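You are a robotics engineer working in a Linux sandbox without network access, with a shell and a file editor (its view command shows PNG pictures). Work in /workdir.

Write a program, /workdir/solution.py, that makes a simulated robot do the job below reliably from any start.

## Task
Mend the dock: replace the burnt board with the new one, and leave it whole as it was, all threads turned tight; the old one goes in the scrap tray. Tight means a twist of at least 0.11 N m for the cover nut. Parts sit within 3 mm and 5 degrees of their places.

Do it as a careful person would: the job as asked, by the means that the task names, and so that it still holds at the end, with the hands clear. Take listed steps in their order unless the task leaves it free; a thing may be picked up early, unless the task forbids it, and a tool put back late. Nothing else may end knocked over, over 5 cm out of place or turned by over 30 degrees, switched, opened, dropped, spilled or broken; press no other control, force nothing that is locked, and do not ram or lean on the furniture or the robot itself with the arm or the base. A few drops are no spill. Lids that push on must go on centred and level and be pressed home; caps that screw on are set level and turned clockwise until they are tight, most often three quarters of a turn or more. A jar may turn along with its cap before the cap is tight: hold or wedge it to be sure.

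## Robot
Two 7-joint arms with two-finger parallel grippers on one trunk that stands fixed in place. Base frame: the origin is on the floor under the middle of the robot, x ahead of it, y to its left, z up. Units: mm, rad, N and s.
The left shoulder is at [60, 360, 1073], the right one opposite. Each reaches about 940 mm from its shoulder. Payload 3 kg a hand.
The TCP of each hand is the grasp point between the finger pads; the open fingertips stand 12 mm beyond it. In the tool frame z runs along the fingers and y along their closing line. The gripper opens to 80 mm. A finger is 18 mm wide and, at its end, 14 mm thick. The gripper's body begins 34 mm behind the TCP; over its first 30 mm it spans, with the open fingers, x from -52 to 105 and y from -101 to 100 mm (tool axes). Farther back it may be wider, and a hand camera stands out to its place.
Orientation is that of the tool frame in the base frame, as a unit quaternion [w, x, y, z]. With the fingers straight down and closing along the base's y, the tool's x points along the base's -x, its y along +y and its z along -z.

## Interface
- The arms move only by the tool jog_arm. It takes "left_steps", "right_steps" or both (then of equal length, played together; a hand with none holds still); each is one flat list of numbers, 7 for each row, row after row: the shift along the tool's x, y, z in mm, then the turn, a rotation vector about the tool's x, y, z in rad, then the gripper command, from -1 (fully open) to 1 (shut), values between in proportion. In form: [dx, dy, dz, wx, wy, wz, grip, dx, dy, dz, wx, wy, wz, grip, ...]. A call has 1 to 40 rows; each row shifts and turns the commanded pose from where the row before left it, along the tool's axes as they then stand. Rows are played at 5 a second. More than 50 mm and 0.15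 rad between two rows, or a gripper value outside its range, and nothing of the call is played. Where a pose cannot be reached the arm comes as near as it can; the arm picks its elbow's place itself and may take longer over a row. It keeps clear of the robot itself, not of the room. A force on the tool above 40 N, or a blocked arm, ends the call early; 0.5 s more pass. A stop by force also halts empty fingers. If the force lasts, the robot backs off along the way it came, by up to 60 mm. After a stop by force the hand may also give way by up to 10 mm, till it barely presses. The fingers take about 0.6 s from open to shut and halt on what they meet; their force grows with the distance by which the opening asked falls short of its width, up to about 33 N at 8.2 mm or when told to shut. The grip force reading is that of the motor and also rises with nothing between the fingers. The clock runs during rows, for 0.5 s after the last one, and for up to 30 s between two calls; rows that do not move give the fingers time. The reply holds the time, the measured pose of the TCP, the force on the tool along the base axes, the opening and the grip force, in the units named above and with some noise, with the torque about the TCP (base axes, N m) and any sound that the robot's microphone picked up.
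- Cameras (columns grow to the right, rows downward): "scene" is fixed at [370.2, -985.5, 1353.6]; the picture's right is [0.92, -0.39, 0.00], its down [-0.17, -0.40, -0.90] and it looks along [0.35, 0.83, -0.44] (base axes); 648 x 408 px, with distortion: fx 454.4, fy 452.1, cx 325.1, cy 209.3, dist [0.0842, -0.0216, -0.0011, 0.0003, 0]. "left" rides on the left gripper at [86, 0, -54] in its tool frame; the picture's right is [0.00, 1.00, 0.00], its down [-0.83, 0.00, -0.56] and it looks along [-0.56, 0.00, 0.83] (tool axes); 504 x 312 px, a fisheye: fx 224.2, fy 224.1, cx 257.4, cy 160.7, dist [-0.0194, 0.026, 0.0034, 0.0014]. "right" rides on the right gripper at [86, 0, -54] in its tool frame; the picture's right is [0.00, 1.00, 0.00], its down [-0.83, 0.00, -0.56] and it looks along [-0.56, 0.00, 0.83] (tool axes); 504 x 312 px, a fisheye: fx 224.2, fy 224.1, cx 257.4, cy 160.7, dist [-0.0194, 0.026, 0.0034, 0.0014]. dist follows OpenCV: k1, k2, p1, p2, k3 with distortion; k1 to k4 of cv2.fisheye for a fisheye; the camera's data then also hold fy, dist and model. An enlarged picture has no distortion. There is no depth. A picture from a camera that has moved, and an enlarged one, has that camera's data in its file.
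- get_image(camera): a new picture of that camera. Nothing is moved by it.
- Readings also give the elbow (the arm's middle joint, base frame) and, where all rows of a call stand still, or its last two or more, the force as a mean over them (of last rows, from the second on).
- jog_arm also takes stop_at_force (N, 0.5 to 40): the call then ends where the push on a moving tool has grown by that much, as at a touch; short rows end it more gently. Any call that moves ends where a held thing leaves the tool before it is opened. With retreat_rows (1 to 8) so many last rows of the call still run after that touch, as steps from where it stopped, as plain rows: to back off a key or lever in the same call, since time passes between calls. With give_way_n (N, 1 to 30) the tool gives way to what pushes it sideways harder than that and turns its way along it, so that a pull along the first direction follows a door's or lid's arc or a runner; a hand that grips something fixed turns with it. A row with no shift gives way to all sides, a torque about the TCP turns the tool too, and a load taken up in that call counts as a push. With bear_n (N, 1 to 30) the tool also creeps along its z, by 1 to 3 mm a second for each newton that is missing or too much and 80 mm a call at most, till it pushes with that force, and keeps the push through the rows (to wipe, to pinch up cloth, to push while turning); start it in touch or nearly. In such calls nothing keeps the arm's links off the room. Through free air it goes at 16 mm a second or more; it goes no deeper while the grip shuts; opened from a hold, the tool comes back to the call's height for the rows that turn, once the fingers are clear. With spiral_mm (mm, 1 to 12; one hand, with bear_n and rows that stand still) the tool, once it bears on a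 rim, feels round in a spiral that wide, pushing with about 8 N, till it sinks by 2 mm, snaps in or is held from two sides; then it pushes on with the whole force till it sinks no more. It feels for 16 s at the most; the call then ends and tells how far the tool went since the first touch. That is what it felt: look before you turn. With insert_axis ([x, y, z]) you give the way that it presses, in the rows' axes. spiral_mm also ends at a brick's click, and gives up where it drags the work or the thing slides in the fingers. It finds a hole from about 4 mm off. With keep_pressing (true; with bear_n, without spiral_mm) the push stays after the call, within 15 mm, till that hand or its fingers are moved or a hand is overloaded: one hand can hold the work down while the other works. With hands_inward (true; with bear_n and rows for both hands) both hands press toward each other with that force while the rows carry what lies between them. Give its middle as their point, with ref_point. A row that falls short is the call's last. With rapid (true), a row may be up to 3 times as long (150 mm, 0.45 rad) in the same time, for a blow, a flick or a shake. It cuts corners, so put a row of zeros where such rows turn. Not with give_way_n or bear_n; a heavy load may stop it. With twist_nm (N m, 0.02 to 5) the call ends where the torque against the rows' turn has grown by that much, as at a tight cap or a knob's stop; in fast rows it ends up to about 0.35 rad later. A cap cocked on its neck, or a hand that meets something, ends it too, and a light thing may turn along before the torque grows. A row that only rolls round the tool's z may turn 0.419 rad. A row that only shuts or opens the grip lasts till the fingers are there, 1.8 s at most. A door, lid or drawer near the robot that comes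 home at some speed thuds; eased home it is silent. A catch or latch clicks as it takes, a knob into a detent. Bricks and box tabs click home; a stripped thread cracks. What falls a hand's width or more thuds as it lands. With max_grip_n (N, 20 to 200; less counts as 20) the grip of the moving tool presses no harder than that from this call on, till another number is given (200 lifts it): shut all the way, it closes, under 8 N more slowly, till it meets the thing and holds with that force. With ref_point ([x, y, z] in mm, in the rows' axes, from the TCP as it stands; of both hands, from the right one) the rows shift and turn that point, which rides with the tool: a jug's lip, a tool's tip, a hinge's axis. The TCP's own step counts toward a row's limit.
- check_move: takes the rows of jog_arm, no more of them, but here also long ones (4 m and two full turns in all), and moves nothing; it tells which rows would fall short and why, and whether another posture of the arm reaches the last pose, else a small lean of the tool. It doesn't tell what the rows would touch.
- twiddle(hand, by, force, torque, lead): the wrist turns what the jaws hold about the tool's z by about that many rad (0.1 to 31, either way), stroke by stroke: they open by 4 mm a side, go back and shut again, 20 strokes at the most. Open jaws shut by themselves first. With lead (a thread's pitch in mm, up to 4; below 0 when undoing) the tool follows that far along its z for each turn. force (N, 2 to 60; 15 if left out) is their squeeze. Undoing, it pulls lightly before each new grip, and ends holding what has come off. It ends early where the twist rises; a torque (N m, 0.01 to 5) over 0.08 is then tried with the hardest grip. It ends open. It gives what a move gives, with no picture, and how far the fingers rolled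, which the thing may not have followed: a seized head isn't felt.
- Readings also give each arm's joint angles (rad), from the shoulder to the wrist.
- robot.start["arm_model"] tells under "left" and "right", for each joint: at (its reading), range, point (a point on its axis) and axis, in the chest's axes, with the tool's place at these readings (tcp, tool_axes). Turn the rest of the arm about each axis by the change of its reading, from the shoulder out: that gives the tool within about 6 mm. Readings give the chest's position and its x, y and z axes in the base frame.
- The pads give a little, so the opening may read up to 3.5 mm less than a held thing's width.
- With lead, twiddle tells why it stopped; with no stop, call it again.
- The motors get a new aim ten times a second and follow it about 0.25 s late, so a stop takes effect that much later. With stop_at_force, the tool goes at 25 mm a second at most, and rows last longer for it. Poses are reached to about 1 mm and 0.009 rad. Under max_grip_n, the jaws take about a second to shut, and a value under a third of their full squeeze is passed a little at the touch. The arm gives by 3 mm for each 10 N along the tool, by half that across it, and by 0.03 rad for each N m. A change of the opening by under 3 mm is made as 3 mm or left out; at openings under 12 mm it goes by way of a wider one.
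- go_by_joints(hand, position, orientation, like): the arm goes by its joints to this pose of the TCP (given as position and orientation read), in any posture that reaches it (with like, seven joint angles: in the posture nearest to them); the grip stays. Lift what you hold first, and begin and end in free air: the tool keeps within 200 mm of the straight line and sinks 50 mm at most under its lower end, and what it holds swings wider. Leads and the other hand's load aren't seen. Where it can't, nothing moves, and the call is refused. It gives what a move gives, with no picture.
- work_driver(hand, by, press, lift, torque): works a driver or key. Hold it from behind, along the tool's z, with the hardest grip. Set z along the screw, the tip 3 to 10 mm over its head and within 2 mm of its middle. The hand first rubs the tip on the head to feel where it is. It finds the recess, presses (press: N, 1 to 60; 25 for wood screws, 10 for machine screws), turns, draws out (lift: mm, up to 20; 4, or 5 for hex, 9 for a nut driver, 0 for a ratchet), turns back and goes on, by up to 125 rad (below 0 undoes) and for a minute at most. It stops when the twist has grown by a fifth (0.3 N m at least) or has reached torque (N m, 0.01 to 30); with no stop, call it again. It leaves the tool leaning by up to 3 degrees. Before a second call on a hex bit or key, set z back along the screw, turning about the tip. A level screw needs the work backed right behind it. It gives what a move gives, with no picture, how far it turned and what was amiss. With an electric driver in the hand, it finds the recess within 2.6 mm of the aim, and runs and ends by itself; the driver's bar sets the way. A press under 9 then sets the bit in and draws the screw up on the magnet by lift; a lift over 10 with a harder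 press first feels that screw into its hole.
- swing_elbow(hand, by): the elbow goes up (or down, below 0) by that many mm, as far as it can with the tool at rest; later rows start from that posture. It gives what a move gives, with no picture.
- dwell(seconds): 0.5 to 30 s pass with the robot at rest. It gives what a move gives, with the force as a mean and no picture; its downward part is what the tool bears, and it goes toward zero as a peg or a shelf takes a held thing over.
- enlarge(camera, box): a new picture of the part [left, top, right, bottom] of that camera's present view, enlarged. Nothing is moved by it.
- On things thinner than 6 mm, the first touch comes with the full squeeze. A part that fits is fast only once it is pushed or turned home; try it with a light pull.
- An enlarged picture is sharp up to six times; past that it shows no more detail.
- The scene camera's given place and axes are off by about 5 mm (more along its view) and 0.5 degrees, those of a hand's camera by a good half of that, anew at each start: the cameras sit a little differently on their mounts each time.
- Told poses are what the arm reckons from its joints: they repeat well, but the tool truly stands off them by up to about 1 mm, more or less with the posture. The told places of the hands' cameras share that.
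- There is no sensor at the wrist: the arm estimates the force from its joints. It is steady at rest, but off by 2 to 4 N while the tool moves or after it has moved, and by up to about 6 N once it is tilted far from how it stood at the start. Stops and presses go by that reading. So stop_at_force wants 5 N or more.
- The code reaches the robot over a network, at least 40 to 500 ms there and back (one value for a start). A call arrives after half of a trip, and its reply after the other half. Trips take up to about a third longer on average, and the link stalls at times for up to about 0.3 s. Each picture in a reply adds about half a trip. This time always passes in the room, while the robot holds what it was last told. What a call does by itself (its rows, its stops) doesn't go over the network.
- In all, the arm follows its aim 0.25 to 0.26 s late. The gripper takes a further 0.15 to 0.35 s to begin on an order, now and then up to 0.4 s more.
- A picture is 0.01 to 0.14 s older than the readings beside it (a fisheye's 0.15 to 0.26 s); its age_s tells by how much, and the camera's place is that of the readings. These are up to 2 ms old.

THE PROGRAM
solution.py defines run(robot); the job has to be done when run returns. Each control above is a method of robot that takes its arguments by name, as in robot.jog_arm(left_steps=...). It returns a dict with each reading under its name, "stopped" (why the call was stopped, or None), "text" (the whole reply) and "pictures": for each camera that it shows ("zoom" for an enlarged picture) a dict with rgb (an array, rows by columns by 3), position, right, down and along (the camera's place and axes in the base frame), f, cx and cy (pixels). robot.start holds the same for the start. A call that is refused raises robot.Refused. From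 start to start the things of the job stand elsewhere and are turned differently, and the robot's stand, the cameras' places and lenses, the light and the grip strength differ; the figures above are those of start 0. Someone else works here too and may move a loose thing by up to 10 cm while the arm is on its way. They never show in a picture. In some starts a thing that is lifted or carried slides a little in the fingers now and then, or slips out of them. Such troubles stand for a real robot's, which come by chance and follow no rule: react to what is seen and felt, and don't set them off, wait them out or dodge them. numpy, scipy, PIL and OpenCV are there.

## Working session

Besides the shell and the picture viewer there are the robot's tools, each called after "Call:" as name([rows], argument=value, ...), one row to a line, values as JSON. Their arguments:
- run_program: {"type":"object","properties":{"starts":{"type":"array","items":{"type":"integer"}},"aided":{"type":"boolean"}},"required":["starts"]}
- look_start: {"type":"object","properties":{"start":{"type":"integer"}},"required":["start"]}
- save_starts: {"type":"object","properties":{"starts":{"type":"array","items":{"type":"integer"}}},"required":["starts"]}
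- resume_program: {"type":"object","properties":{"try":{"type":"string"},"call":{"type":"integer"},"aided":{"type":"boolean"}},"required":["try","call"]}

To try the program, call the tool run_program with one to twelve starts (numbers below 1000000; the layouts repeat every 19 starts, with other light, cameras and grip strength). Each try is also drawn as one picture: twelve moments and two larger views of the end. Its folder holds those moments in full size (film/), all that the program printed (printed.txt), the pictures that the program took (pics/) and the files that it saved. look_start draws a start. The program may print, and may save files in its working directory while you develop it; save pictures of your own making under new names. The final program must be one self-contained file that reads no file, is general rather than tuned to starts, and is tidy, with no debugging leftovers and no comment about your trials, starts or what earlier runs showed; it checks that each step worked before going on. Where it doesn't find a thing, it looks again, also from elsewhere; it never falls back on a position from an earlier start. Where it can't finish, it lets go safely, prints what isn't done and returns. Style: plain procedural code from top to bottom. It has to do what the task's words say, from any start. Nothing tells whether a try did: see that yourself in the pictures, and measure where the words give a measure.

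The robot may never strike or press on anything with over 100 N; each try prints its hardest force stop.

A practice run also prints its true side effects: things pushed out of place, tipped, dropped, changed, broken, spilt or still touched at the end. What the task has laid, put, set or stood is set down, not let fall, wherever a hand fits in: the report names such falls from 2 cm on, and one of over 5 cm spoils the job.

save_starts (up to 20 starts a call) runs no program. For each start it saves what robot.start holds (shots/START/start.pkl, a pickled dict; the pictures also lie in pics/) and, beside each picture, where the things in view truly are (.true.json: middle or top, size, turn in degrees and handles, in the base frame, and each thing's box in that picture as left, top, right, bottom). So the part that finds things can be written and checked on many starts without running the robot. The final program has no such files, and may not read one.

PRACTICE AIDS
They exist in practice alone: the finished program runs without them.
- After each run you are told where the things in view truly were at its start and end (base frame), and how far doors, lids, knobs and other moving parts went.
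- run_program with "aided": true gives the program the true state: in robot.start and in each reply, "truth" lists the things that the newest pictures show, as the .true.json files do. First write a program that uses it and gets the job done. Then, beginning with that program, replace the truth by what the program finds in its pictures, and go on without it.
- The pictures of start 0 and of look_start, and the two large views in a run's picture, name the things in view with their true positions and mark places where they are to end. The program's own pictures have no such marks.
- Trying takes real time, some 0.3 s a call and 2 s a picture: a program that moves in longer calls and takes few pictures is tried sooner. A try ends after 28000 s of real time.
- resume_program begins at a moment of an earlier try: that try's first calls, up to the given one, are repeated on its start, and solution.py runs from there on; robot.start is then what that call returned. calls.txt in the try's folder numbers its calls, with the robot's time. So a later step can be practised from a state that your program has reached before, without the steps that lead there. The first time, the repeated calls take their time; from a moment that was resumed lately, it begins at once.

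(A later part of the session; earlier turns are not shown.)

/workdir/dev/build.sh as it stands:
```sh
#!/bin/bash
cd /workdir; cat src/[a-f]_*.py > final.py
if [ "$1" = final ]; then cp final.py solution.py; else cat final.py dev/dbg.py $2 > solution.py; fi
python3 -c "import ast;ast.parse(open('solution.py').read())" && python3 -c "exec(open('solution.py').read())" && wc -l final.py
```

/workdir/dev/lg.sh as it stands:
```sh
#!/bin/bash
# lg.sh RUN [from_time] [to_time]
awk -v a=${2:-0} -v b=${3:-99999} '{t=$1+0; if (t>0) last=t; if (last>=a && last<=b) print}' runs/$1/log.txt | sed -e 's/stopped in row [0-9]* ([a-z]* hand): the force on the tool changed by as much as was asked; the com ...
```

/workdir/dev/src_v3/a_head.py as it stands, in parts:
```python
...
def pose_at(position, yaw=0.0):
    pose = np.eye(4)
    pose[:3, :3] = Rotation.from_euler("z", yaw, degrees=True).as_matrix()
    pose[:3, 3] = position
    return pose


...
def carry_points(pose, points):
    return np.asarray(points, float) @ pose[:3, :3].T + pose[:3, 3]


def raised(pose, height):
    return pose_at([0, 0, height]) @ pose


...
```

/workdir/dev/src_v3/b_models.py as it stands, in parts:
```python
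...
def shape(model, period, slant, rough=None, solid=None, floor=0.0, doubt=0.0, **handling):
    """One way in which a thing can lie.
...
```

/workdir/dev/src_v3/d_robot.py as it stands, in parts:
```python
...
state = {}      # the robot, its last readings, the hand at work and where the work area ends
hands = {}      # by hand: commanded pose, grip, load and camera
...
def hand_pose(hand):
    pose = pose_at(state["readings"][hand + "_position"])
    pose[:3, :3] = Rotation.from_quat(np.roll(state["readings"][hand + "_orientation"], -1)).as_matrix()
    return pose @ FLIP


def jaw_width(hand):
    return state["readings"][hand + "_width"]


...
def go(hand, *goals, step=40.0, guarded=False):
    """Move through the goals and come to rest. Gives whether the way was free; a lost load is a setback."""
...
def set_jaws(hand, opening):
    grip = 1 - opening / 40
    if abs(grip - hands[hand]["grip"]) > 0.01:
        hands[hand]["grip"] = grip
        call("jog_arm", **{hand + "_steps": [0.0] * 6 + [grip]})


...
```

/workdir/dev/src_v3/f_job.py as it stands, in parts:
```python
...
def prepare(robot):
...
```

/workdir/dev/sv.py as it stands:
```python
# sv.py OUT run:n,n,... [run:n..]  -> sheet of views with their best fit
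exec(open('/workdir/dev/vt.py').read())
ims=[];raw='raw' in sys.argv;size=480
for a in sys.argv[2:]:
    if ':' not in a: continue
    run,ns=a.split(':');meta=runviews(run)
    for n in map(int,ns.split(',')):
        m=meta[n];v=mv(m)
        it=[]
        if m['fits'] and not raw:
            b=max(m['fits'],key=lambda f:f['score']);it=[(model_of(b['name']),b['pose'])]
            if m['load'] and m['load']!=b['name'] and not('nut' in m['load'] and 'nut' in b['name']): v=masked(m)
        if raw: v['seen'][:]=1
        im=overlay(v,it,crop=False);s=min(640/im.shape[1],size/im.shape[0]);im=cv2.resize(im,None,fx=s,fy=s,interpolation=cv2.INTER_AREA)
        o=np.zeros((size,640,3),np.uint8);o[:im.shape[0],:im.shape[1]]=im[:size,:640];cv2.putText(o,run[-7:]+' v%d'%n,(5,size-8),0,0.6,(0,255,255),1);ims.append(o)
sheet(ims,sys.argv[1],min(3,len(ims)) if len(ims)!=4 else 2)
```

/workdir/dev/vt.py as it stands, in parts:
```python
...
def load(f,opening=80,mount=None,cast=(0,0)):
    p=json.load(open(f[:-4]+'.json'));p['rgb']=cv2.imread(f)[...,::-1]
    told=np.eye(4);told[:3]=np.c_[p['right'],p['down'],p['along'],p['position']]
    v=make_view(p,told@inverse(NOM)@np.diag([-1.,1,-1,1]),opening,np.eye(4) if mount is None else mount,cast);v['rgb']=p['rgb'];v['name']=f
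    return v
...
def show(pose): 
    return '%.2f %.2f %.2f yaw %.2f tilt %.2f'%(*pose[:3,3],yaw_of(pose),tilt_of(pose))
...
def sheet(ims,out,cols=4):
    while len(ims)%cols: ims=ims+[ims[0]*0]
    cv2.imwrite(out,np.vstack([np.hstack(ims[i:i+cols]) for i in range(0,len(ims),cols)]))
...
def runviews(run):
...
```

```bash
cd /workdir && cat > dev/prof.py <<'EOF'


def run(robot):
    import pickle
    prepare(robot)
    cam=robot.start['pictures']['scene'];eye=np.array(cam['position']);al=np.array(cam['along']);dn=np.array(cam['down']);rt=np.array(cam['right'])
    state['working']='right'
    out=[]
    p=eye+al*400-dn*0
    base=np.eye(4);base[:3,0]=rt;base[:3,1]=al;base[:3,2]=-dn;base[:3,3]=p+dn*20
    set_jaws('right',58)
    go('right',raised(hands['right']['aim'],100))
    for roll in (0,90,180):
        go('right',base@pose_at([0,0,0],roll))
        for box_ in ([140,20,510,270],[270,150,380,260]):
            r=robot.enlarge(camera='scene',box=box_)['pictures']['zoom']
            out.append((hand_pose('right'),jaw_width('right'),{k:np.array(v) for k,v in r.items()}))
    pickle.dump(out,open('prof.pkl','wb'))
EOF
dev/build.sh dbg dev/prof.py
```

```text
1737 final.py
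```

Call:
run_program(starts=[0], aided=true)

```text
start 0: the program ran to its end; ended at 21 s after 11 calls; force stops 0; side effects: none; picture: runs/021_start0/film.png
truly, at the start (base frame, mm): dock housing middle [756.0, 119.0, 881.0], turned -96.0 degrees; new board middle [849.0, 306.0, 866.0], turned 170.0 degrees; dock cover middle [756.0, 119.0, 904.0], turned -96.0 degrees; cover nut middle [762.0, 175.0, 902.0], turned -96.0 degrees; cover nut middle [749.0, 64.0, 902.0], turned -96.0 degrees; scrap tray top [764.0, -65.0, 862.0], turned -91.0 degrees; foam pad middle [767.0, 263.0, 862.0], turned -91.0 degrees; scrap tray middle [764.0, -65.0, 870.0], turned -91.0 degrees; repair mat middle [765.0, 103.0, 854.0], turned -91.0 degrees; dock leaflet middle [783.0, -472.0, 983.0], turned -88.0 degrees
truly, at the end (base frame, mm): dock housing middle [756.0, 119.0, 881.0], turned -96.0 degrees; new board middle [849.0, 306.0, 866.0], turned 170.0 degrees; dock cover middle [756.0, 119.0, 904.0], turned -96.0 degrees; cover nut middle [762.0, 175.0, 902.0], turned -96.0 degrees; cover nut middle [749.0, 64.0, 902.0], turned -96.0 degrees; scrap tray top [764.0, -65.0, 862.0], turned -91.0 degrees; foam pad middle [767.0, 263.0, 862.0], turned -91.0 degrees; dock leaflet middle [783.0, -472.0, 983.0], turned -88.0 degrees; repair mat middle [765.0, 103.0, 854.0], turned -91.0 degrees; ink pad middle [810.0, -780.0, 858.0], turned -90.0 degrees
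```

```bash
cd /workdir && cat > /tmp/t.py <<'EOF'
exec(open('/workdir/dev/vt.py').read())
D=pickle.load(open('runs/021_start0/prof.pkl','rb'));ims=[]
for k,(pose,w,p) in enumerate(D):
    im=p['rgb'][...,::-1].copy();Z=800/im.shape[1];im=cv2.resize(im,None,fx=Z,fy=Z,interpolation=cv2.INTER_CUBIC)
    R=np.array([p['right'],p['down'],p['along']])
    def px(q):
        c=R@(carry_points(pose,q)-p['position']);return ((c[:2]/c[2]*p['f']+[p['cx'],p['cy']]+0.5)*Z).astype(int)
    ax=0 if k//2!=1 else 1;st=10 if k%2==0 else 5
    for a in range(-120,121,st):
        for z in range(-20,121,st):
            q=[0,0,z];q[ax]=a;cv2.circle(im,tuple(px(q)),2 if a and z else 3,(0,0,255) if a and z else (255,0,0),-1)
    o=np.zeros((600,800,3),np.uint8);o[:im.shape[0]]=im[:600];ims.append(o);print(show(pose),w)
sheet([ims[0],ims[2],ims[4],ims[3]],'/tmp/m/a.png',2)
EOF
python3 /tmp/t.py
```

```text
506.50 -662.10 1160.10 yaw -22.84 tilt 26.07 58.1
506.50 -662.10 1160.10 yaw -22.84 tilt 26.07 58.1
506.10 -662.10 1160.60 yaw 67.20 tilt 25.81 58.1
506.10 -662.10 1160.60 yaw 67.20 tilt 25.81 58.1
506.50 -661.90 1160.40 yaw 157.14 tilt 25.94 58.1
506.50 -661.90 1160.40 yaw 157.14 tilt 25.94 58.1
```

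View /tmp/m/a.png

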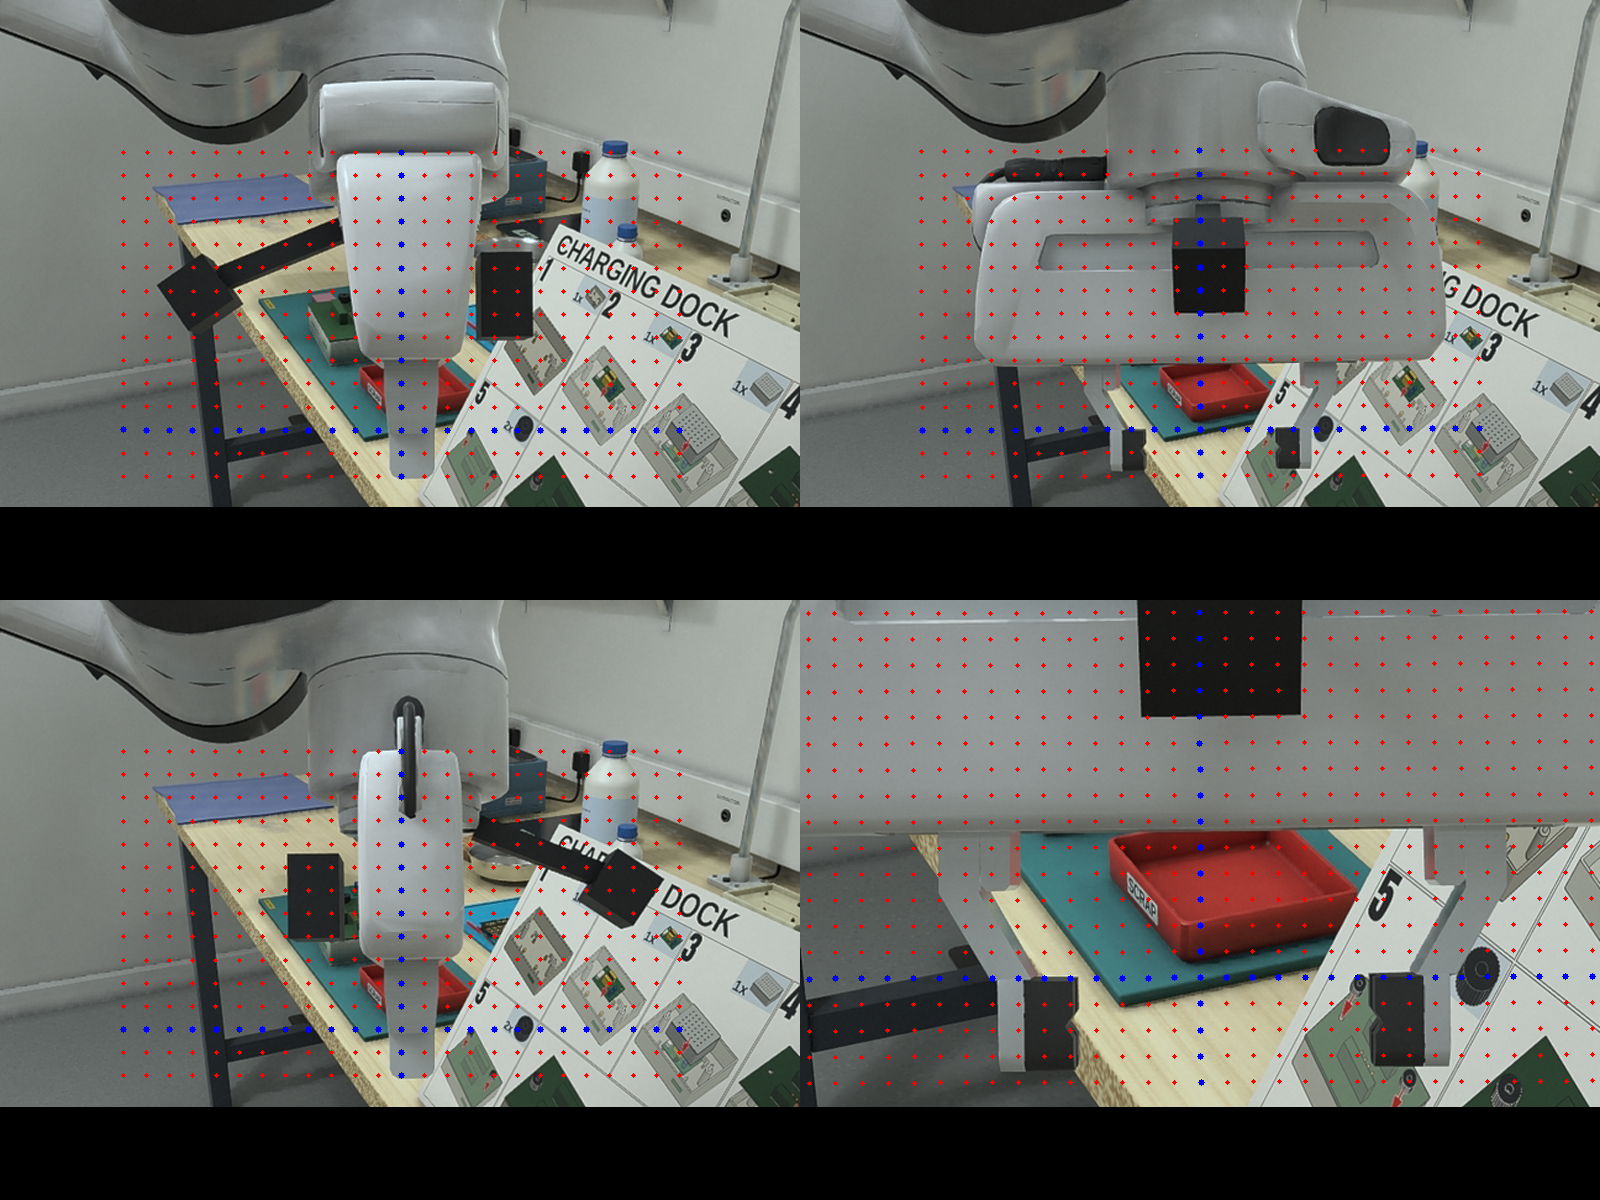

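```bash
cd /workdir && for s in 22 23 31; do echo "== $s"; grep -vE "^ *[0-9.]+ +(fit|lower|stop|align|hold)" runs/020_start$s/log.txt | tail -$([ $s = 23 ] && echo 22 || echo 26) | cut -c1-185; done
```

```text
== 22
 705.8  identify v64 burnt board [681.7  244.97 894.9 ] [855.9 870.9 894.9] -> (0.63, burnt board#1, [686.1 309.8 817.4 y4.4 t11.0])
 717.1  identify v65+66 burnt board [686.06 309.77 817.45] [850.9 858.9 866.9 874.9 885.9 897.9] -> (0.41, burnt board#1, [678.4 338.2 860.7 y5.4 t2.8])
 723.1  identify v68 burnt board [686.88 279.62 855.9 ] [855.9 870.9 894.9] -> (0.57, burnt board#1, [688.9 285.4 848.4 y4.5 t7.5])
 723.1  identify v69 burnt board [708.88 317.62 894.9 ] [855.9 870.9 894.9] -> (0.69, burnt board#1, [715.1 326.5 888.9 y10.2 t8.3])
 723.1  identify v70 burnt board [668.88 313.62 894.9 ] [855.9 870.9 894.9] -> (0.61, burnt board#1, [692.0 284.7 843.1 y-177.8 t8.5])
 723.1  identify v71 burnt board [676.88 339.62 870.9 ] [855.9 870.9 894.9] -> (0.70, burnt board#1, [713.8 324.8 890.4 y9.3 t7.2])
 723.1  identify v72 burnt board [726.88 339.62 870.9 ] [855.9 870.9 894.9] -> (0.70, burnt board#1, [713.7 324.6 890.7 y9.3 t7.1])
 738.2  identify v73+74 burnt board [713.82 324.81 890.37] [850.9 858.9 866.9 874.9 885.9 897.9] -> (0.51, burnt board#1, [689.8 284.0 856.5 y4.3 t3.7])
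 746.0  identify v75+76 burnt board [713.73 324.59 890.66] [850.9 858.9 866.9 874.9 885.9 897.9] -> (0.46, burnt board#1, [689.0 311.7 858.4 y-175.9 t11.6])
 753.8  identify v77+78 burnt board [715.11 326.46 888.91] [850.9 858.9 866.9 874.9 885.9 897.9] -> (0.51, burnt board#1, [689.6 284.2 856.3 y4.3 t2.6])
 759.5  identify v80 burnt board [686.88 283.62 855.9 ] [855.9 870.9 894.9] -> (0.57, burnt board#1, [673.6 301.4 885.9 y0.3 t16.3])
 759.5  identify v81 burnt board [730.88 115.62 894.9 ] [855.9 870.9 894.9] -> (0.39, burnt board, [744.1 90.5 874.5 y-72.8 t12.2])
 759.5  identify v82 burnt board [676.88 359.62 870.9 ] [855.9 870.9 894.9] -> (0.56, burnt board#1, [664.4 361.8 898.0 y4.6 t11.4])
 759.5  identify v83 burnt board [678.88 323.62 870.9 ] [855.9 870.9 894.9] -> (0.58, burnt board#1, [685.2 289.0 864.3 y3.2 t3.0])
 759.5  identify v84 burnt board [698.88 371.62 894.9 ] [855.9 870.9 894.9] -> (0.56, burnt board#1, [678.0 363.5 873.9 y5.1 t6.5])
 776.3  identify v85+86 burnt board [744.13  90.47 874.53] [850.9 858.9 866.9 874.9 885.9 897.9] -> (0.30, burnt board#1, [754.8 85.9 890.5 y172.5 t15.7])
 786.2  identify v87+88 burnt board [685.17 289.03 864.32] [850.9 858.9 866.9 874.9 885.9 897.9] -> (0.51, burnt board#1, [688.5 282.7 853.2 y4.7 t1.7])
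 794.3  identify v89+90 burnt board [673.56 301.4  885.94] [850.9 858.9 866.9 874.9 885.9 897.9] -> (0.52, burnt board#1, [687.8 282.3 852.4 y4.9 t4.4])
 800.0  identify v92 burnt board [932.88  67.62 894.9 ] [855.9 870.9 894.9] -> (0.60, burnt board#1, [961.4 63.6 852.8 y7.5 t8.2])
 800.0  identify v93 burnt board [954.88  53.62 870.9 ] [855.9 870.9 894.9] -> (0.63, burnt board#1, [960.5 64.5 853.8 y7.9 t9.1])
 800.0  identify v94 burnt board [740.88  93.62 894.9 ] [855.9 870.9 894.9] -> (0.38, burnt board, [739.6 85.6 882.3 y-94.7 t4.3])
 812.9  identify v95+96 burnt board [739.6   85.63 882.27] [850.9 858.9 866.9 874.9 885.9 897.9] -> (0.31, burnt board#1, [759.1 72.0 876.7 y93.8 t3.5])
 821.4  identify v97+98 burnt board [960.46  64.49 853.76] [850.9 858.9 866.9 874.9 885.9 897.9] -> (0.41, burnt board#1, [945.5 51.7 861.7 y171.5 t13.8])
 829.1  identify v99+100 burnt board [961.39  63.6  852.76] [850.9 858.9 866.9 874.9 885.9 897.9] -> (0.50, burnt board#1, [947.7 78.8 857.4 y4.4 t1.7])
Stopped: the burnt board was not found. Not done: scrap the burnt board; fit the new board; put back the shield; put back the cover; tighten the left nut; tighten the right nut; check t
 829.1 > park left c240
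== 23
 807.6  > fit_in_dock left shield c254
 818.7   > push_home left shield [794.7 197.4 864.3 y-89.6 t0.0] c261
 830.4  SEATED shield True [ 0.12 -0.29 -0.04  0.18 -0.55  0.02]
 830.4 > fit cover c269
 839.6  > close_on cover {left turn0 op70 odd0.0 tilt0} [794.5 496.0 851.1 y-89.1 t0.0] True c275
 849.0   close_range_bias left cover -> [-0.1 -0.0 -0.0 y0.0 t0.3]
 853.2  > fit_in_dock left cover c283
 863.2   > push_home left cover [794.6 197.4 894.4 y-89.6 t0.0] c287
 874.4  SEATED cover True [-0.34  0.45 -0.41 -0.21 -0.49  0.33]
 874.4 > screw_on left nut c294
 874.4  > turn_over left nut c294
 874.4   > move_to_spot left nut 1 ways ..  (125.00, 60.00) c294
 885.0    choose_spot left nut 1 ways ..  (125.00, 60.00) -> ({left turn180 op30 odd4.5 tilt6}, [770.6 557.4 851.4 y90.0 t0.0])
 894.6    > close_on left nut {left turn180 op30 odd3.75 tilt3} [770.6 557.4 851.4 y90.0 t0.0] False c303
 907.1    > set_down left [770.6 557.4 851.4 y90.0 t0.0] c310
Setback: the left nut did not stay where it was to be turned over.
 929.4 > screw_on left nut c319
 929.4  > turn_over left nut c319
 929.4   > move_to_spot left nut 1 ways ..  (125.00, 60.00) c319
 941.8    choose_spot left nut 1 ways ..  (125.00, 60.00) -> ({left turn0 op30 odd0.0 tilt0}, None)
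Stopped: there is no free place for the left nut. Not done: tighten the left nut; tighten the right nut; check the scrap tray.
 941.8 > park left c324
== 31
 633.0 > set_aside shield c144
 636.6  > move_to_spot shield 2 ways c146
 646.0   choose_spot shield 2 ways None  None -> ({left turn90 op78 odd2.0 tilt0}, [638.0 505.8 851.0 y-85.0 t0.0])
 651.0   > close_on shield {left turn90 op78 odd2.0 tilt0} [638.0 505.8 851.0 y-85.0 t0.0] False c152
 664.5   > set_down left [638.0 505.8 851.0 y-85.0 t0.0] c159
Setback: the shield slipped out of the fingers.
 671.6 > search left shield [679.59 281.08 859.  ] c162
 675.3  identify v54 shield [710.03 175.79 859.  ] [856. 871. 895.] -> (0.48, shield#1, [730.4 212.8 869.4 y4.1 t3.6])
 675.3  identify v55 shield [763.59 363.08 871.  ] [856. 871. 895.] -> (0.89, shield#3, [728.1 359.4 891.2 y7.3 t6.6])
 675.3  identify v56 shield [671.59 273.08 871.  ] [856. 871. 895.] -> (0.94, shield#3, [686.6 272.4 858.2 y92.6 t1.1])
 675.3  identify v57 shield [727.59 355.08 895.  ] [856. 871. 895.] -> (0.83, shield#2, [750.8 371.6 898.3 y5.7 t3.9])
 675.3  identify v58 shield [697.59 271.08 856.  ] [856. 871. 895.] -> (0.95, shield#3, [686.7 271.9 858.1 y92.6 t0.9])
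 692.3  identify v59+60 shield [686.69 271.93 858.1 ] [851. 859. 867. 875. 886. 898.] -> (0.85, shield#3, [683.8 271.9 859.3 y92.3 t0.4])
 692.3 > set_aside shield c174
 692.3 set_aside -> True
 692.3 > scrap burnt board c174
 701.7  > search left tray [696.71  27.98 861.41] c178
 706.1   identify v64 tray [694.71  25.98 859.26] [859.26] -> (0.85, tray, [697.9 27.1 859.5 y89.4 t1.9])
 714.3  choose_spot burnt board 1 ways -> ({left turn0 op31 odd2.5 tilt10}, [637.9 481.7 851.3 y-0.0 t0.0])
 719.6  > close_on burnt board {left turn0 op31 odd2.5 tilt10} [637.9 481.7 851.3 y-0.0 t0.0] False c187
 732.6  > lay_in_tray burnt board {left turn0 op31 odd2.5 tilt10} c194
 737.6   > set_down left [701.7 23.0 863.6 y-94.6 t0.0] c196
 749.7 scrap -> True
 749.7 > fit new board c203
Stopped: no hand can take the new board where it lies. Not done: fit the new board; put back the shield; put back the cover; tighten the left nut; tighten the right nut; check the scrap
 753.5 > park left c205
```

```bash
cd /workdir && python3 dev/sv.py /tmp/m/a.png raw 020_start22:81,85,86 020_start31:54,56,59 020_start23:$(python3 - <<'EOF'
exec(open('/workdir/dev/vt.py').read())
m=runviews('020_start23');print(','.join(str(x['n']) for x in m[-5:-2]))
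EOF
); dev/lg.sh 020_start31 598 634 | cut -c1-160;  dev/lg.sh 020_start23 885 930 | cut -c1-160
```

```text
 601.8   > set_down left [626.0 487.8 851.1 y-85.0 t0.0] c129
 603.3      stop: the held thing left the tool; the commanded pose is now the   704.5 197.6 944.2 y-85.4 t0.2 11.7 F [1.0, 0.0, -0.1]
Setback: the shield slipped out of the fingers.
 606.5 > search left shield [704.5  197.61 859.11] c132
 611.8  identify v42 shield [710.03 175.75 859.11] [856.11 871.11 895.11] -> (0.63, shield, [701.5 165.1 872.7 y103.6 t0.7])
 611.8  identify v43 shield [666.5  211.61 895.11] [856.11 871.11 895.11] -> (0.54, shield#1, [670.4 211.3 896.3 y94.0 t8.6])
 611.8  identify v44 shield [678.5  177.61 871.11] [856.11 871.11 895.11] -> (0.23, shield, [671.2 206.3 870.9 y94.0 t6.7])
 611.8  identify v45 shield [638.5  215.61 895.11] [856.11 871.11 895.11] -> (0.79, shield, [700.2 172.9 871.9 y103.9 t1.1])
 611.8  identify v46 shield [696.5  209.61 871.11] [856.11 871.11 895.11] -> (0.52, shield#1, [662.0 210.0 906.0 y94.8 t2.1])
 633.0  identify v47+48 shield [700.21 172.85 871.94] [851.11 859.11 867.11 875.11 886.11 898.11] -> (0.81, shield, [700.7 172.4 870.1 y-76.3 t1.0])
 633.0 > set_aside shield c144
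 885.0    choose_spot left nut 1 ways ..  (125.00, 60.00) -> ({left turn180 op30 odd4.5 tilt6}, [770.6 557.4 851.4 y90.0 t0.0])
 894.6      fit v96+97 left nut#2 686.8 171.2 850.4 y-175.0 t1.6 s0.81
 894.6    > close_on left nut {left turn180 op30 odd3.75 tilt3} [770.6 557.4 851.4 y90.0 t0.0] False c303
 904.4     lower left [686.4 171.1 870.4 y5.0 t3.0] -> 0.27
 907.1    > set_down left [770.6 557.4 851.4 y90.0 t0.0] c310
 920.4        stop: touch  770.0 558.1 870.4 y-90.2 t2.8 15.8 F [0.8, -1.9, -1.6]
 920.4     lower left [770.6 558.1 871.7 y-90.0 t3.0] -> -1.30
 929.4      fit v98+99 left nut#2 770.8 558.5 850.5 y88.1 t1.1 s0.76
 929.4      fit v98+99 left nut#2 770.8 558.5 850.5 y88.1 t1.1 s0.76
 929.4      fit v98+99 left nut#2 770.8 560.3 851.9 y-100.4 t0.4 s0.42
 929.4      fit v98+99 left nut#2 770.8 557.6 849.9 y-51.1 t1.1 s0.45
Setback: the left nut did not stay where it was to be turned over.
 929.4 > screw_on left nut c319
 929.4  > turn_over left nut c319
 929.4   > move_to_spot left nut 1 ways ..  (125.00, 60.00) c319
```

View /tmp/m/a.png

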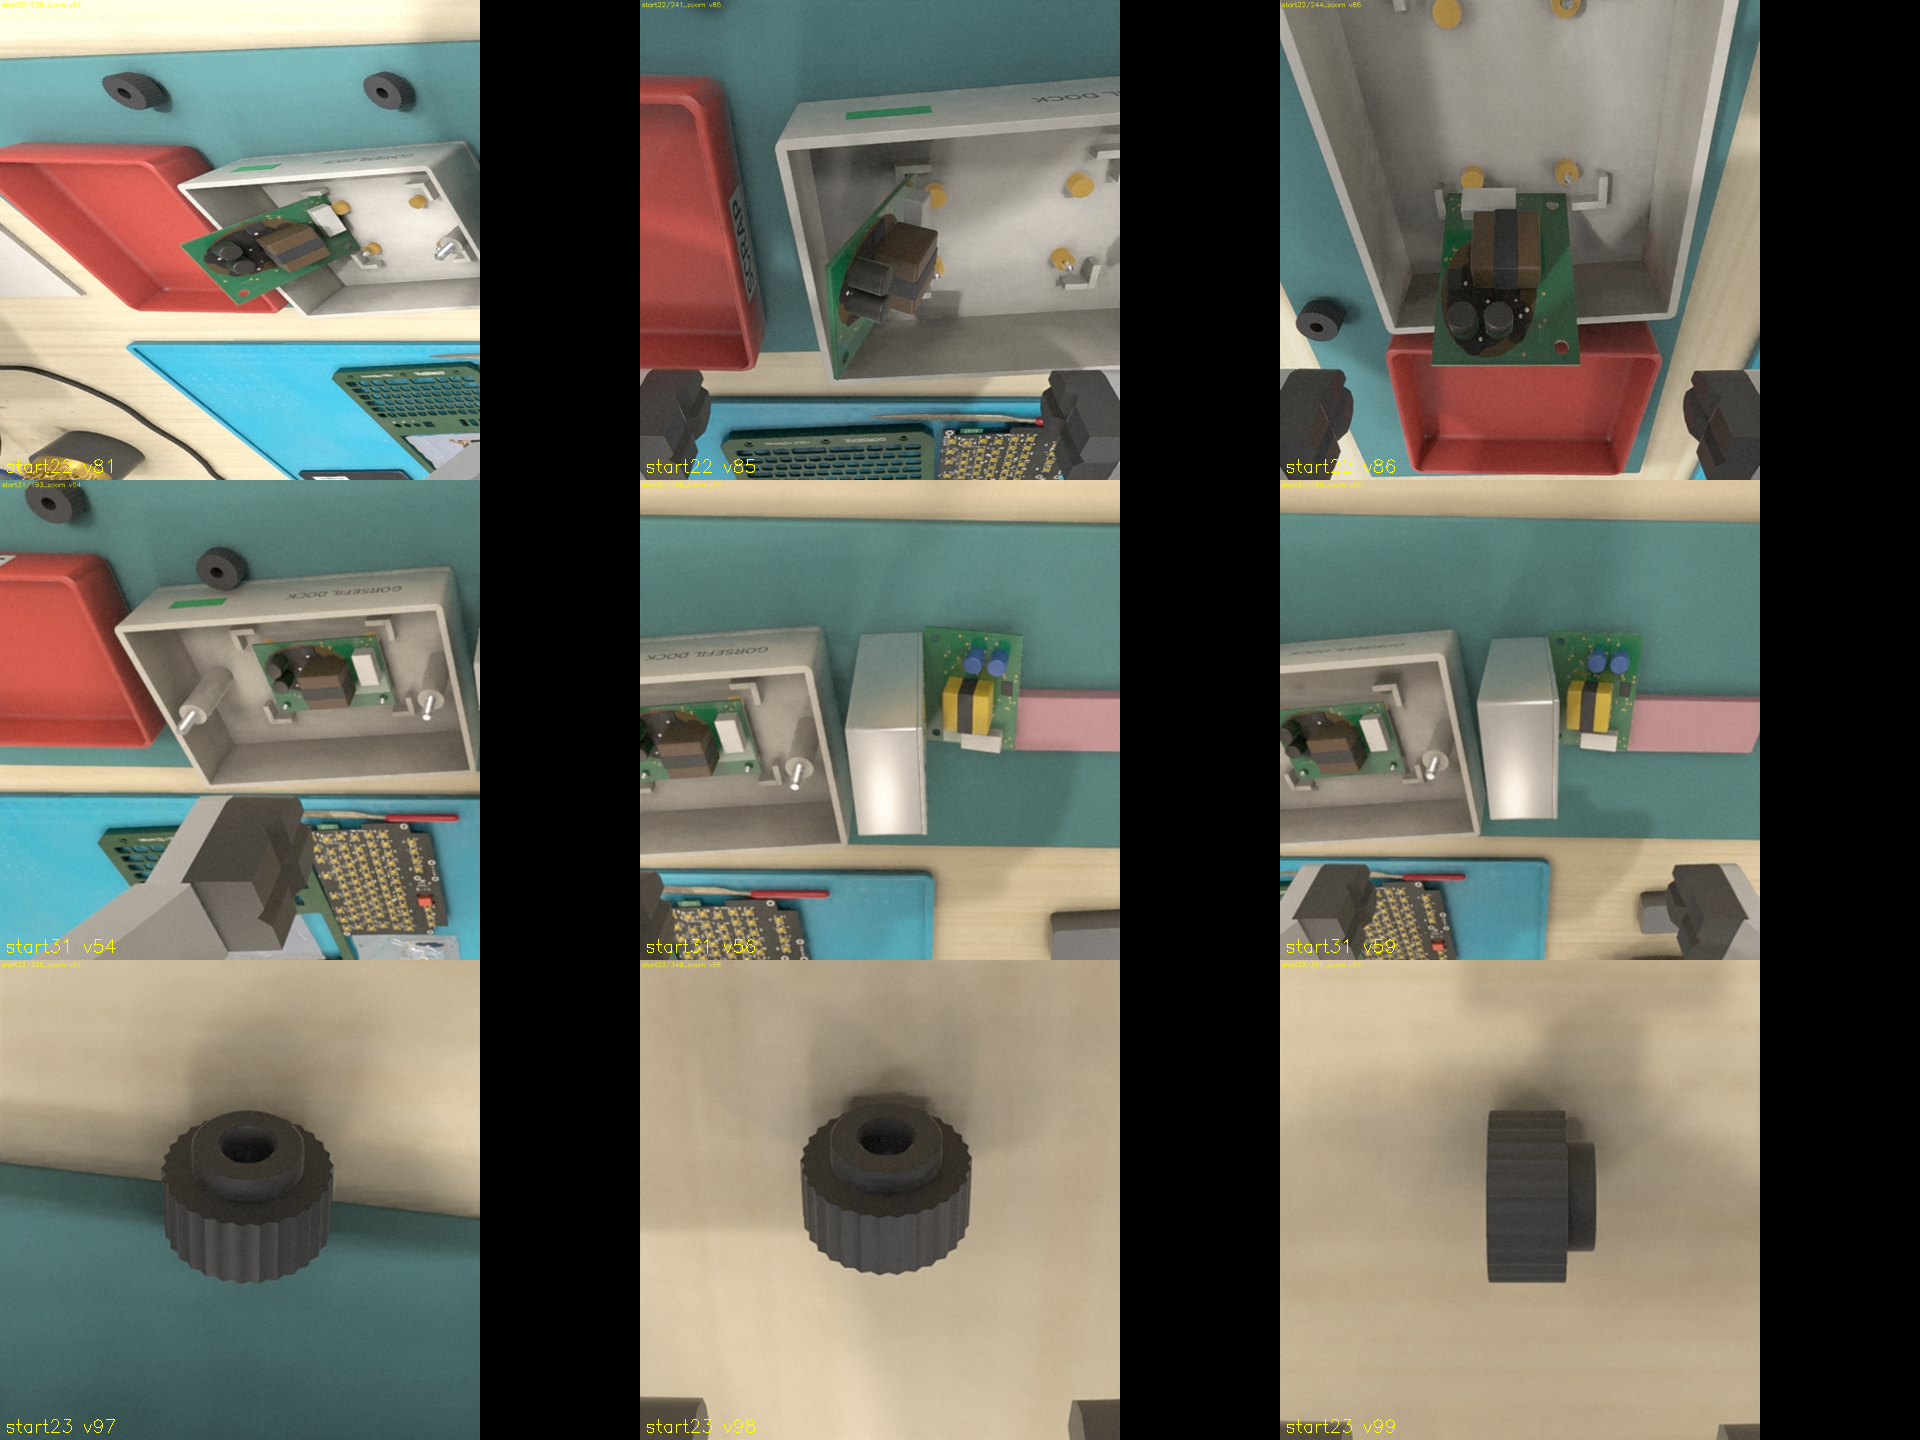

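```bash
cd /workdir && sed -n 494,500p runs/020_start28/calls.txt; cat > dev/diag.py <<'EOF'


def run(robot):
    s=robot.start
    print({k:v for k,v in s.items() if 'joint' in k or 'elbow' in k or 'position' in k or 'orient' in k})
    r=robot.check_move(left_steps=[16,-45,0,0,0,0,-1]);print(r['text'][-600:])
    r=robot.jog_arm(left_steps=[8,-22,0,0,0,0,-1]*2);print(r['text'][:900])
    r=robot.go_by_joints(hand='left',position=[520,-126,1048],orientation=[0,0,1,0],like=[0.017, -0.124, 0.007, 2.018, 0.002, 1.248, 0.024]);print(r['text'][:900])
EOF
dev/build.sh dbg dev/diag.py; sed -n 1,52p src/c_vision.py
```

```text
494 1660.9 s enlarge
495 1663.0 s jog_arm
496 1665.8 s jog_arm
497 1666.8 s jog_arm
498 1668.1 s jog_arm
499 1669.1 s jog_arm
500 1670.3 s jog_arm
1737 final.py


# ---------------------------------------------------------------- pictures

# Ranges of log(G / R), log(G / B) and brightness for each colour, once the cast is taken out.
COLOURS = dict(
    mat=(0.36, 1.10, -0.13, 0.15, 25, 255), wood=(-0.24, 0.06, 0.14, 0.48, 70, 260),
    cover=(0.16, 0.85, 0.20, 0.85, 15, 170), pcb=(0.22, 2.50, 0.18, 1.10, 15, 220),
    yellow=(-0.60, 0.00, 0.72, 3.50, 40, 260), gold=(-0.75, -0.05, 0.40, 2.50, 45, 260),
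    brown=(-0.90, -0.04, 0.14, 0.64, 5, 150), red=(-3.00, -0.65, -0.30, 0.60, 30, 260),
    blue=(-0.10, 1.00, -1.80, -0.30, 25, 220), white=(-0.15, 0.15, -0.10, 0.20, 70, 260),
    grey=(-0.15, 0.15, -0.12, 0.14, 55, 260), black=(-0.24, 0.16, -0.20, 0.21, -20, 80))
MAT_TINT = np.array([0.54, 0.03])


def tint_of(rgb):
    logs = np.log(rgb + 4)
    return logs[..., 1:2] - logs[..., ::2]


def colour_cast(rgb):
    """The camera's colour cast, read off the teal mat."""
    rgb = cv2.blur(rgb.astype(np.float32), (5, 5))
    tints, middle = tint_of(rgb)[rgb[..., 1] > 60], MAT_TINT
    for radius in (0.2, 0.12, 0.08):
        near = tints[np.linalg.norm(tints - middle, axis=1) < radius]
        if len(near) < 500:
            return np.zeros(2)
        middle = np.median(near, axis=0)
    return middle - MAT_TINT


def likeness(view, colour, scale, blur=0.0):
    """A map, 0 to 1, of how much each pixel looks like the colour; scale is in pixels to the mm."""
    if colour.startswith("no "):
        return 1 - likeness(view, colour[3:], scale, blur)
    key = (colour, round(scale, 1), round(blur, 1))
    if key not in view["maps"]:
        if colour in COLOURS:
            like = 1.0
            for value, low, high, soft in zip(view["channels"], COLOURS[colour][::2], COLOURS[colour][1::2],
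                                              (0.12, 0.12, 20)):
                like = like * np.clip(0.5 + np.minimum(value - low, high - value) / soft, 0, 1)
        else:
            level = np.log(view["channels"][2] + 8)
            contrast = level - cv2.GaussianBlur(level, (0, 0), 2.5 * scale)
            like = np.clip(contrast / (0.15 if colour == "light" else -0.25), 0, 1)
        like = like.astype(np.float32)
        view["maps"][key] = cv2.GaussianBlur(like, (0, 0), blur) if blur else like
    return view["maps"][key]
```

Call:
resume_program(try="020_start28", call=497, aided=true)

```text
start 28: the program ran to its end; ended at 1673 s after 3 calls; force stops 0; side effects: none; picture: runs/022_start28/film.png
truly, at the start (base frame, mm): dock housing middle [605.0, 75.0, 881.0], turned -92.0 degrees; new board middle [503.0, 164.0, 866.0], turned 142.0 degrees; dock cover middle [605.0, 75.0, 904.0], turned -92.0 degrees; cover nut middle [607.0, 131.0, 902.0], turned -92.0 degrees; cover nut middle [603.0, 19.0, 902.0], turned -92.0 degrees; scrap tray top [591.0, -127.0, 862.0], turned -90.0 degrees; scrap tray middle [591.0, -127.0, 870.0], turned -90.0 degrees; dock leaflet middle [585.0, -510.0, 983.0], turned -90.0 degrees; foam pad middle [591.0, 201.0, 862.0], turned -90.0 degrees; repair mat middle [591.0, 41.0, 854.0], turned -90.0 degrees; front panel middle [830.0, -83.0, 856.0], turned -86.0 degrees; needle file middle [731.0, 9.0, 855.0], turned -90.0 degrees; antistatic zip bag middle [869.0, -84.0, 857.0], turned -86.0 degrees; soldering mat middle [866.0, -83.0, 853.0], turned -90.0 degrees; keyboard circuit board middle [796.0, 23.0, 857.0], turned -88.0 degrees; soldering iron cord middle [851.0, -447.0, 857.0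]
truly, at the end (base frame, mm): dock housing middle [604.0, 80.0, 881.0], turned -93.0 degrees; new board middle [603.0, 80.0, 876.0], turned -94.0 degrees; dock cover middle [604.0, 80.0, 904.0], turned -94.0 degrees; cover nut middle [607.0, 136.0, 902.0], turned -114.0 degrees; cover nut middle [601.0, 24.0, 902.0], turned -143.0 degrees; burnt board middle [600.0, -131.0, 870.0], turned -93.0 degrees; scrap tray top [591.0, -126.0, 862.0], turned -90.0 degrees; scrap tray middle [591.0, -126.0, 870.0], turned -90.0 degrees; repair mat middle [591.0, 42.0, 854.0], turned -90.0 degrees; dock leaflet middle [585.0, -510.0, 983.0], turned -90.0 degrees; needle file middle [731.0, 9.0, 855.0], turned -90.0 degrees; front panel middle [830.0, -83.0, 856.0], turned -86.0 degrees; keyboard circuit board middle [796.0, 23.0, 857.0], turned -88.0 degrees; foam pad middle [592.0, 200.0, 862.0], turned -90.0 degrees; antistatic zip bag middle [869.0, -84.0, 857.0], turned -86.0 degrees; soldering mat middle [866.0, -83.0, 853.0], turned -90.0 degrees
truly, parts that move: alcohol spray trigger turns from 0 (shut) to 20 (open) degrees: -0 at the start, -0 to -0 on the way, -0 at the end
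{'left_position': [536.6, -81.7, 1048.6], 'left_orientation': [0.002, 0.005, 1.0, -0.001], 'left_joint angles': [2.855, -1.08, -1.566, 1.613, -1.082, 1.553, 1.314], 'left_elbow': [350.1, 359.0, 1222.1], 'right_position': [450.2, -499.8, 1202.9], 'right_orientation': [0.0, 0.0, 1.0, 0.0], 'right_joint angles': [-0.01, -0.478, -0.267, 2.196, -0.124, 1.412, -0.229], 'right_elbow': [-15.1, -381.0, 1390.1], "left joints allow a turn about the tool's z of": [4.887, -0.698], 'chest position': [-0.1, -0.1, 1073.1]}
left hand would fall short: row 1 (row 1: joint 1 at its end (1 is at the shoulder); short by 48.0 mm and 0.0 rad; another posture of the arm reaches the last pose)
clock: 1668.2
left_position: [536.7, -81.6, 1048.5]
left_orientation: [0.002, 0.005, 1.0, -0.001]
left_force: [1.9, 0.8, -1.4]
left_torque: [-0.04, 0.08, 0.09]
left_width: 80.1
left_finger_force: 0.0
left_joint angles: [2.855, -1.08, -1.566, 1.613, -1.082, 1.553, 1.314]
left_elbow: [350.1, 359.0, 1222.1]
left hand out of reach, approached as far as the arm can: row 1 (row 1: joint 1 at its end (1 is at the shoulder); short by 23.0 mm and 0.0 rad)
right_position: [450.2, -499.8, 1202.9]
right_orientation: [0.0, 0.0, 1.0, 0.0]
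right_force: [0.0, 0.1, 0.5]
right_torque: [0.1, 0.03, -0.07]
right_width: 80.1
right_finger_force: 0.2
right_joint angles: [-0.01, -0.478, -0.267, 2.196, -0.124, 1.412, -0.229]
right_elbow: [-15.1, -381.0, 1390.1]
left joints allow a turn about the tool's z of: [4.887, -0.698]
chest position: [-0.1, -0.1, 1073.1]
chest axes: [[1.0, 0.0, 0.0], [0.0, 1.0, 0.0], [0.0, 
clock: 1672.7
left_position: [520.3, -126.1, 1048.1]
left_orientation: [0.0, 0.0, 1.0, 0.001]
left_force: [0.4, -2.0, 0.6]
left_torque: [0.2, 0.12, 0.02]
left_width: 80.1
left_finger_force: 0.0
left_joint angles: [0.81, 0.391, 0.003, 1.592, -0.002, 1.159, 0.815]
left_elbow: [195.8, 217.0, 1333.9]
right_position: [450.3, -499.8, 1202.9]
right_orientation: [0.0, 0.0, 1.0, 0.0]
right_force: [0.3, 0.1, -1.0]
right_torque: [0.14, 0.04, -0.03]
right_width: 80.1
right_finger_force: 0.1
right_joint angles: [-0.01, -0.478, -0.267, 2.196, -0.124, 1.412, -0.229]
right_elbow: [-15.1, -381.0, 1390.1]
chest position: [-0.0, -0.1, 1073.1]
chest axes: [[1.0, 0.0, 0.0], [0.0, 1.0, 0.0], [0.0, 0.0, 1.0]]
```

```bash
cd /workdir && grep -E "nut" runs/020_start5/log.txt | grep -vE "twiddle" | cut -c1-175 | tail -32; echo; tail -12 runs/020_start27/log.txt | cut -c1-175; echo; tail -8 runs/020_start17/log.txt | cut -c1-175
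```

```text
 286.2 > unscrew right nut c59
 298.3  choose_spot right nut 1 ways -> ({left turn0 op30 odd0.0 tilt0}, [558.3 185.9 857.7 y-45.0 t0.0])
 310.1    fit v26+27 left nut 607.1 5.1 897.2 y-95.2 t0.1 s0.93
 520.4    fit v28+29 left nut 558.9 185.4 858.5 y-45.0 t0.0 s0.85
 908.8 > screw_on left nut c299
 929.4    fit v92+93 left nut 566.8 147.7 858.6 y0.0 t0.0 s0.80
 929.4    fit v92+93 left nut 566.8 147.7 858.6 y0.0 t0.0 s0.80
 929.4    fit v92+93 left nut 558.8 185.6 858.6 y-0.0 t0.0 s0.88
 939.0    fit v94+95 left nut 558.8 185.1 858.3 y0.0 t0.0 s0.84
Setback: the left nut lies otherwise than planned for.
 939.0 > screw_on left nut c313
 957.4    fit v99+100 left nut 558.8 185.2 858.2 y0.0 t0.0 s0.92
 957.4  > close_on left nut {left turn270 op30 odd0.0 tilt0} [558.8 185.2 858.2 y0.0 t0.0] True c323
 967.3      fit v101 left nut 558.7 185.2 858.2 y0.0 t0.0 s0.96
 967.3   close_range_bias left left nut -> [-0.1 -0.0 0.0 y-0.0 t0.0]
DROP ('left nut', ('screw_on', 'left nut')) row 2 at 581.4 155.7 902.9 y-90.0 t0.3 c332
Setback: the left nut slipped out of the fingers.
 975.5 > search left left nut [581.4  155.78 858.44] c334
 981.5  identify v103 left nut [565.4  147.78 855.44] [855.44 870.44 894.44] -> (0.90, left nut, [570.3 147.4 852.7 y-0.0 t0.1])
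 990.8  identify v104+105 left nut [570.29 147.4  852.69] [850.44 858.44 866.44 874.44 885.44 897.44] -> (0.86, left nut, [566.8 147.7 858.1 y0.0 t0.0])
 990.8 > screw_on left nut c342
1014.8    fit v109+110 left nut 566.8 147.6 858.4 y0.0 t0.0 s0.79
1014.8    fit v109+110 left nut 571.7 169.7 858.4 y-0.0 t0.0 s0.87
1014.8    fit v109+110 left nut 566.8 147.6 858.4 y0.0 t0.0 s0.79
1024.3    fit v111+112 left nut 571.7 169.4 858.0 y0.0 t0.0 s0.87
Setback: the left nut lies otherwise than planned for.
1024.3 > screw_on left nut c356
1046.2    fit v116+117 left nut 571.8 169.5 858.3 y0.0 t0.0 s0.87
1046.2  > close_on left nut {left turn315 op30 odd0.0 tilt0} [571.8 169.5 858.3 y0.0 t0.0] True c366
Setback: the fingers met something on their way down to the left nut.
1057.7 > screw_on left nut c372
Stopped: no hand can take the left nut where it lies. Not done: tighten the left nut; tighten the right nut; check the scrap tray.

 525.5 > search left right nut [710.77 101.6  858.28] c87
 530.3  identify v31 right nut [708.77  81.6  894.28] [855.28 870.28 894.28] -> (0.72, left nut#1, [710.9 121.9 844.7 y2.0 t24.5])
 530.3  identify v32 right nut [696.77 117.6  855.28] [855.28 870.28 894.28] -> (0.76, left nut#2, [719.7 121.6 824.3 y2.9 t0.1])
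 530.3  identify v33 right nut [746.77  79.6  855.28] [855.28 870.28 894.28] -> (0.75, left nut#2, [710.2 83.3 893.2 y11.4 t1.4])
 530.3  identify v34 right nut [662.77  51.6  870.28] [855.28 870.28 894.28] -> (0.51, left nut#2, [700.3 85.1 901.8 y19.0 t38.3])
 530.3  identify v35 right nut [846.77 201.6  894.28] [855.28 870.28 894.28] -> (0.58, left nut, [835.8 200.1 898.8 y1.0 t33.7])
 547.2  identify v36+37 right nut [719.68 121.6  824.27] [850.28 858.28 866.28 874.28 885.28 897.28] -> (0.57, left nut#1, [741.2 85.5 856.7 y0.1 t39.2])
 547.2 > unscrew right nut c99
 547.2  > set_aside right nut c99
 554.6     fit v38 cover 720.2 20.4 893.2 y-90.0 t0.4 s0.96
Stopped: no hand can take the right nut where it lies. Not done: unscrew the right nut; lift off the cover; lift off the shield; scrap the burnt board; fit the new board; put 
 554.6 > park left c101

1336.5  identify v136 right nut [707.57 232.03 856.1 ] [856.1 871.1 895.1] -> (0.70, left nut#1, [683.0 228.3 890.1 y0.9 t17.1])
1336.5  identify v137 right nut [671.57 224.03 895.1 ] [856.1 871.1 895.1] -> (0.85, left nut, [663.1 213.3 894.4 y0.0 t0.0])
1346.5  identify v138+139 right nut [663.08 213.34 894.42] [851.1 859.1 867.1 875.1 886.1 898.1] -> (0.81, left nut, [659.3 212.5 897.7 y0.0 t0.0])
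1346.5 > screw_on right nut c442
1346.5  > set_aside right nut c442
1350.7     fit v140 cover 667.8 169.0 893.7 y-94.0 t0.6 s0.94
Stopped: no hand can take the right nut where it lies. Not done: tighten the right nut; check the scrap tray.
1350.7 > park left c444
```

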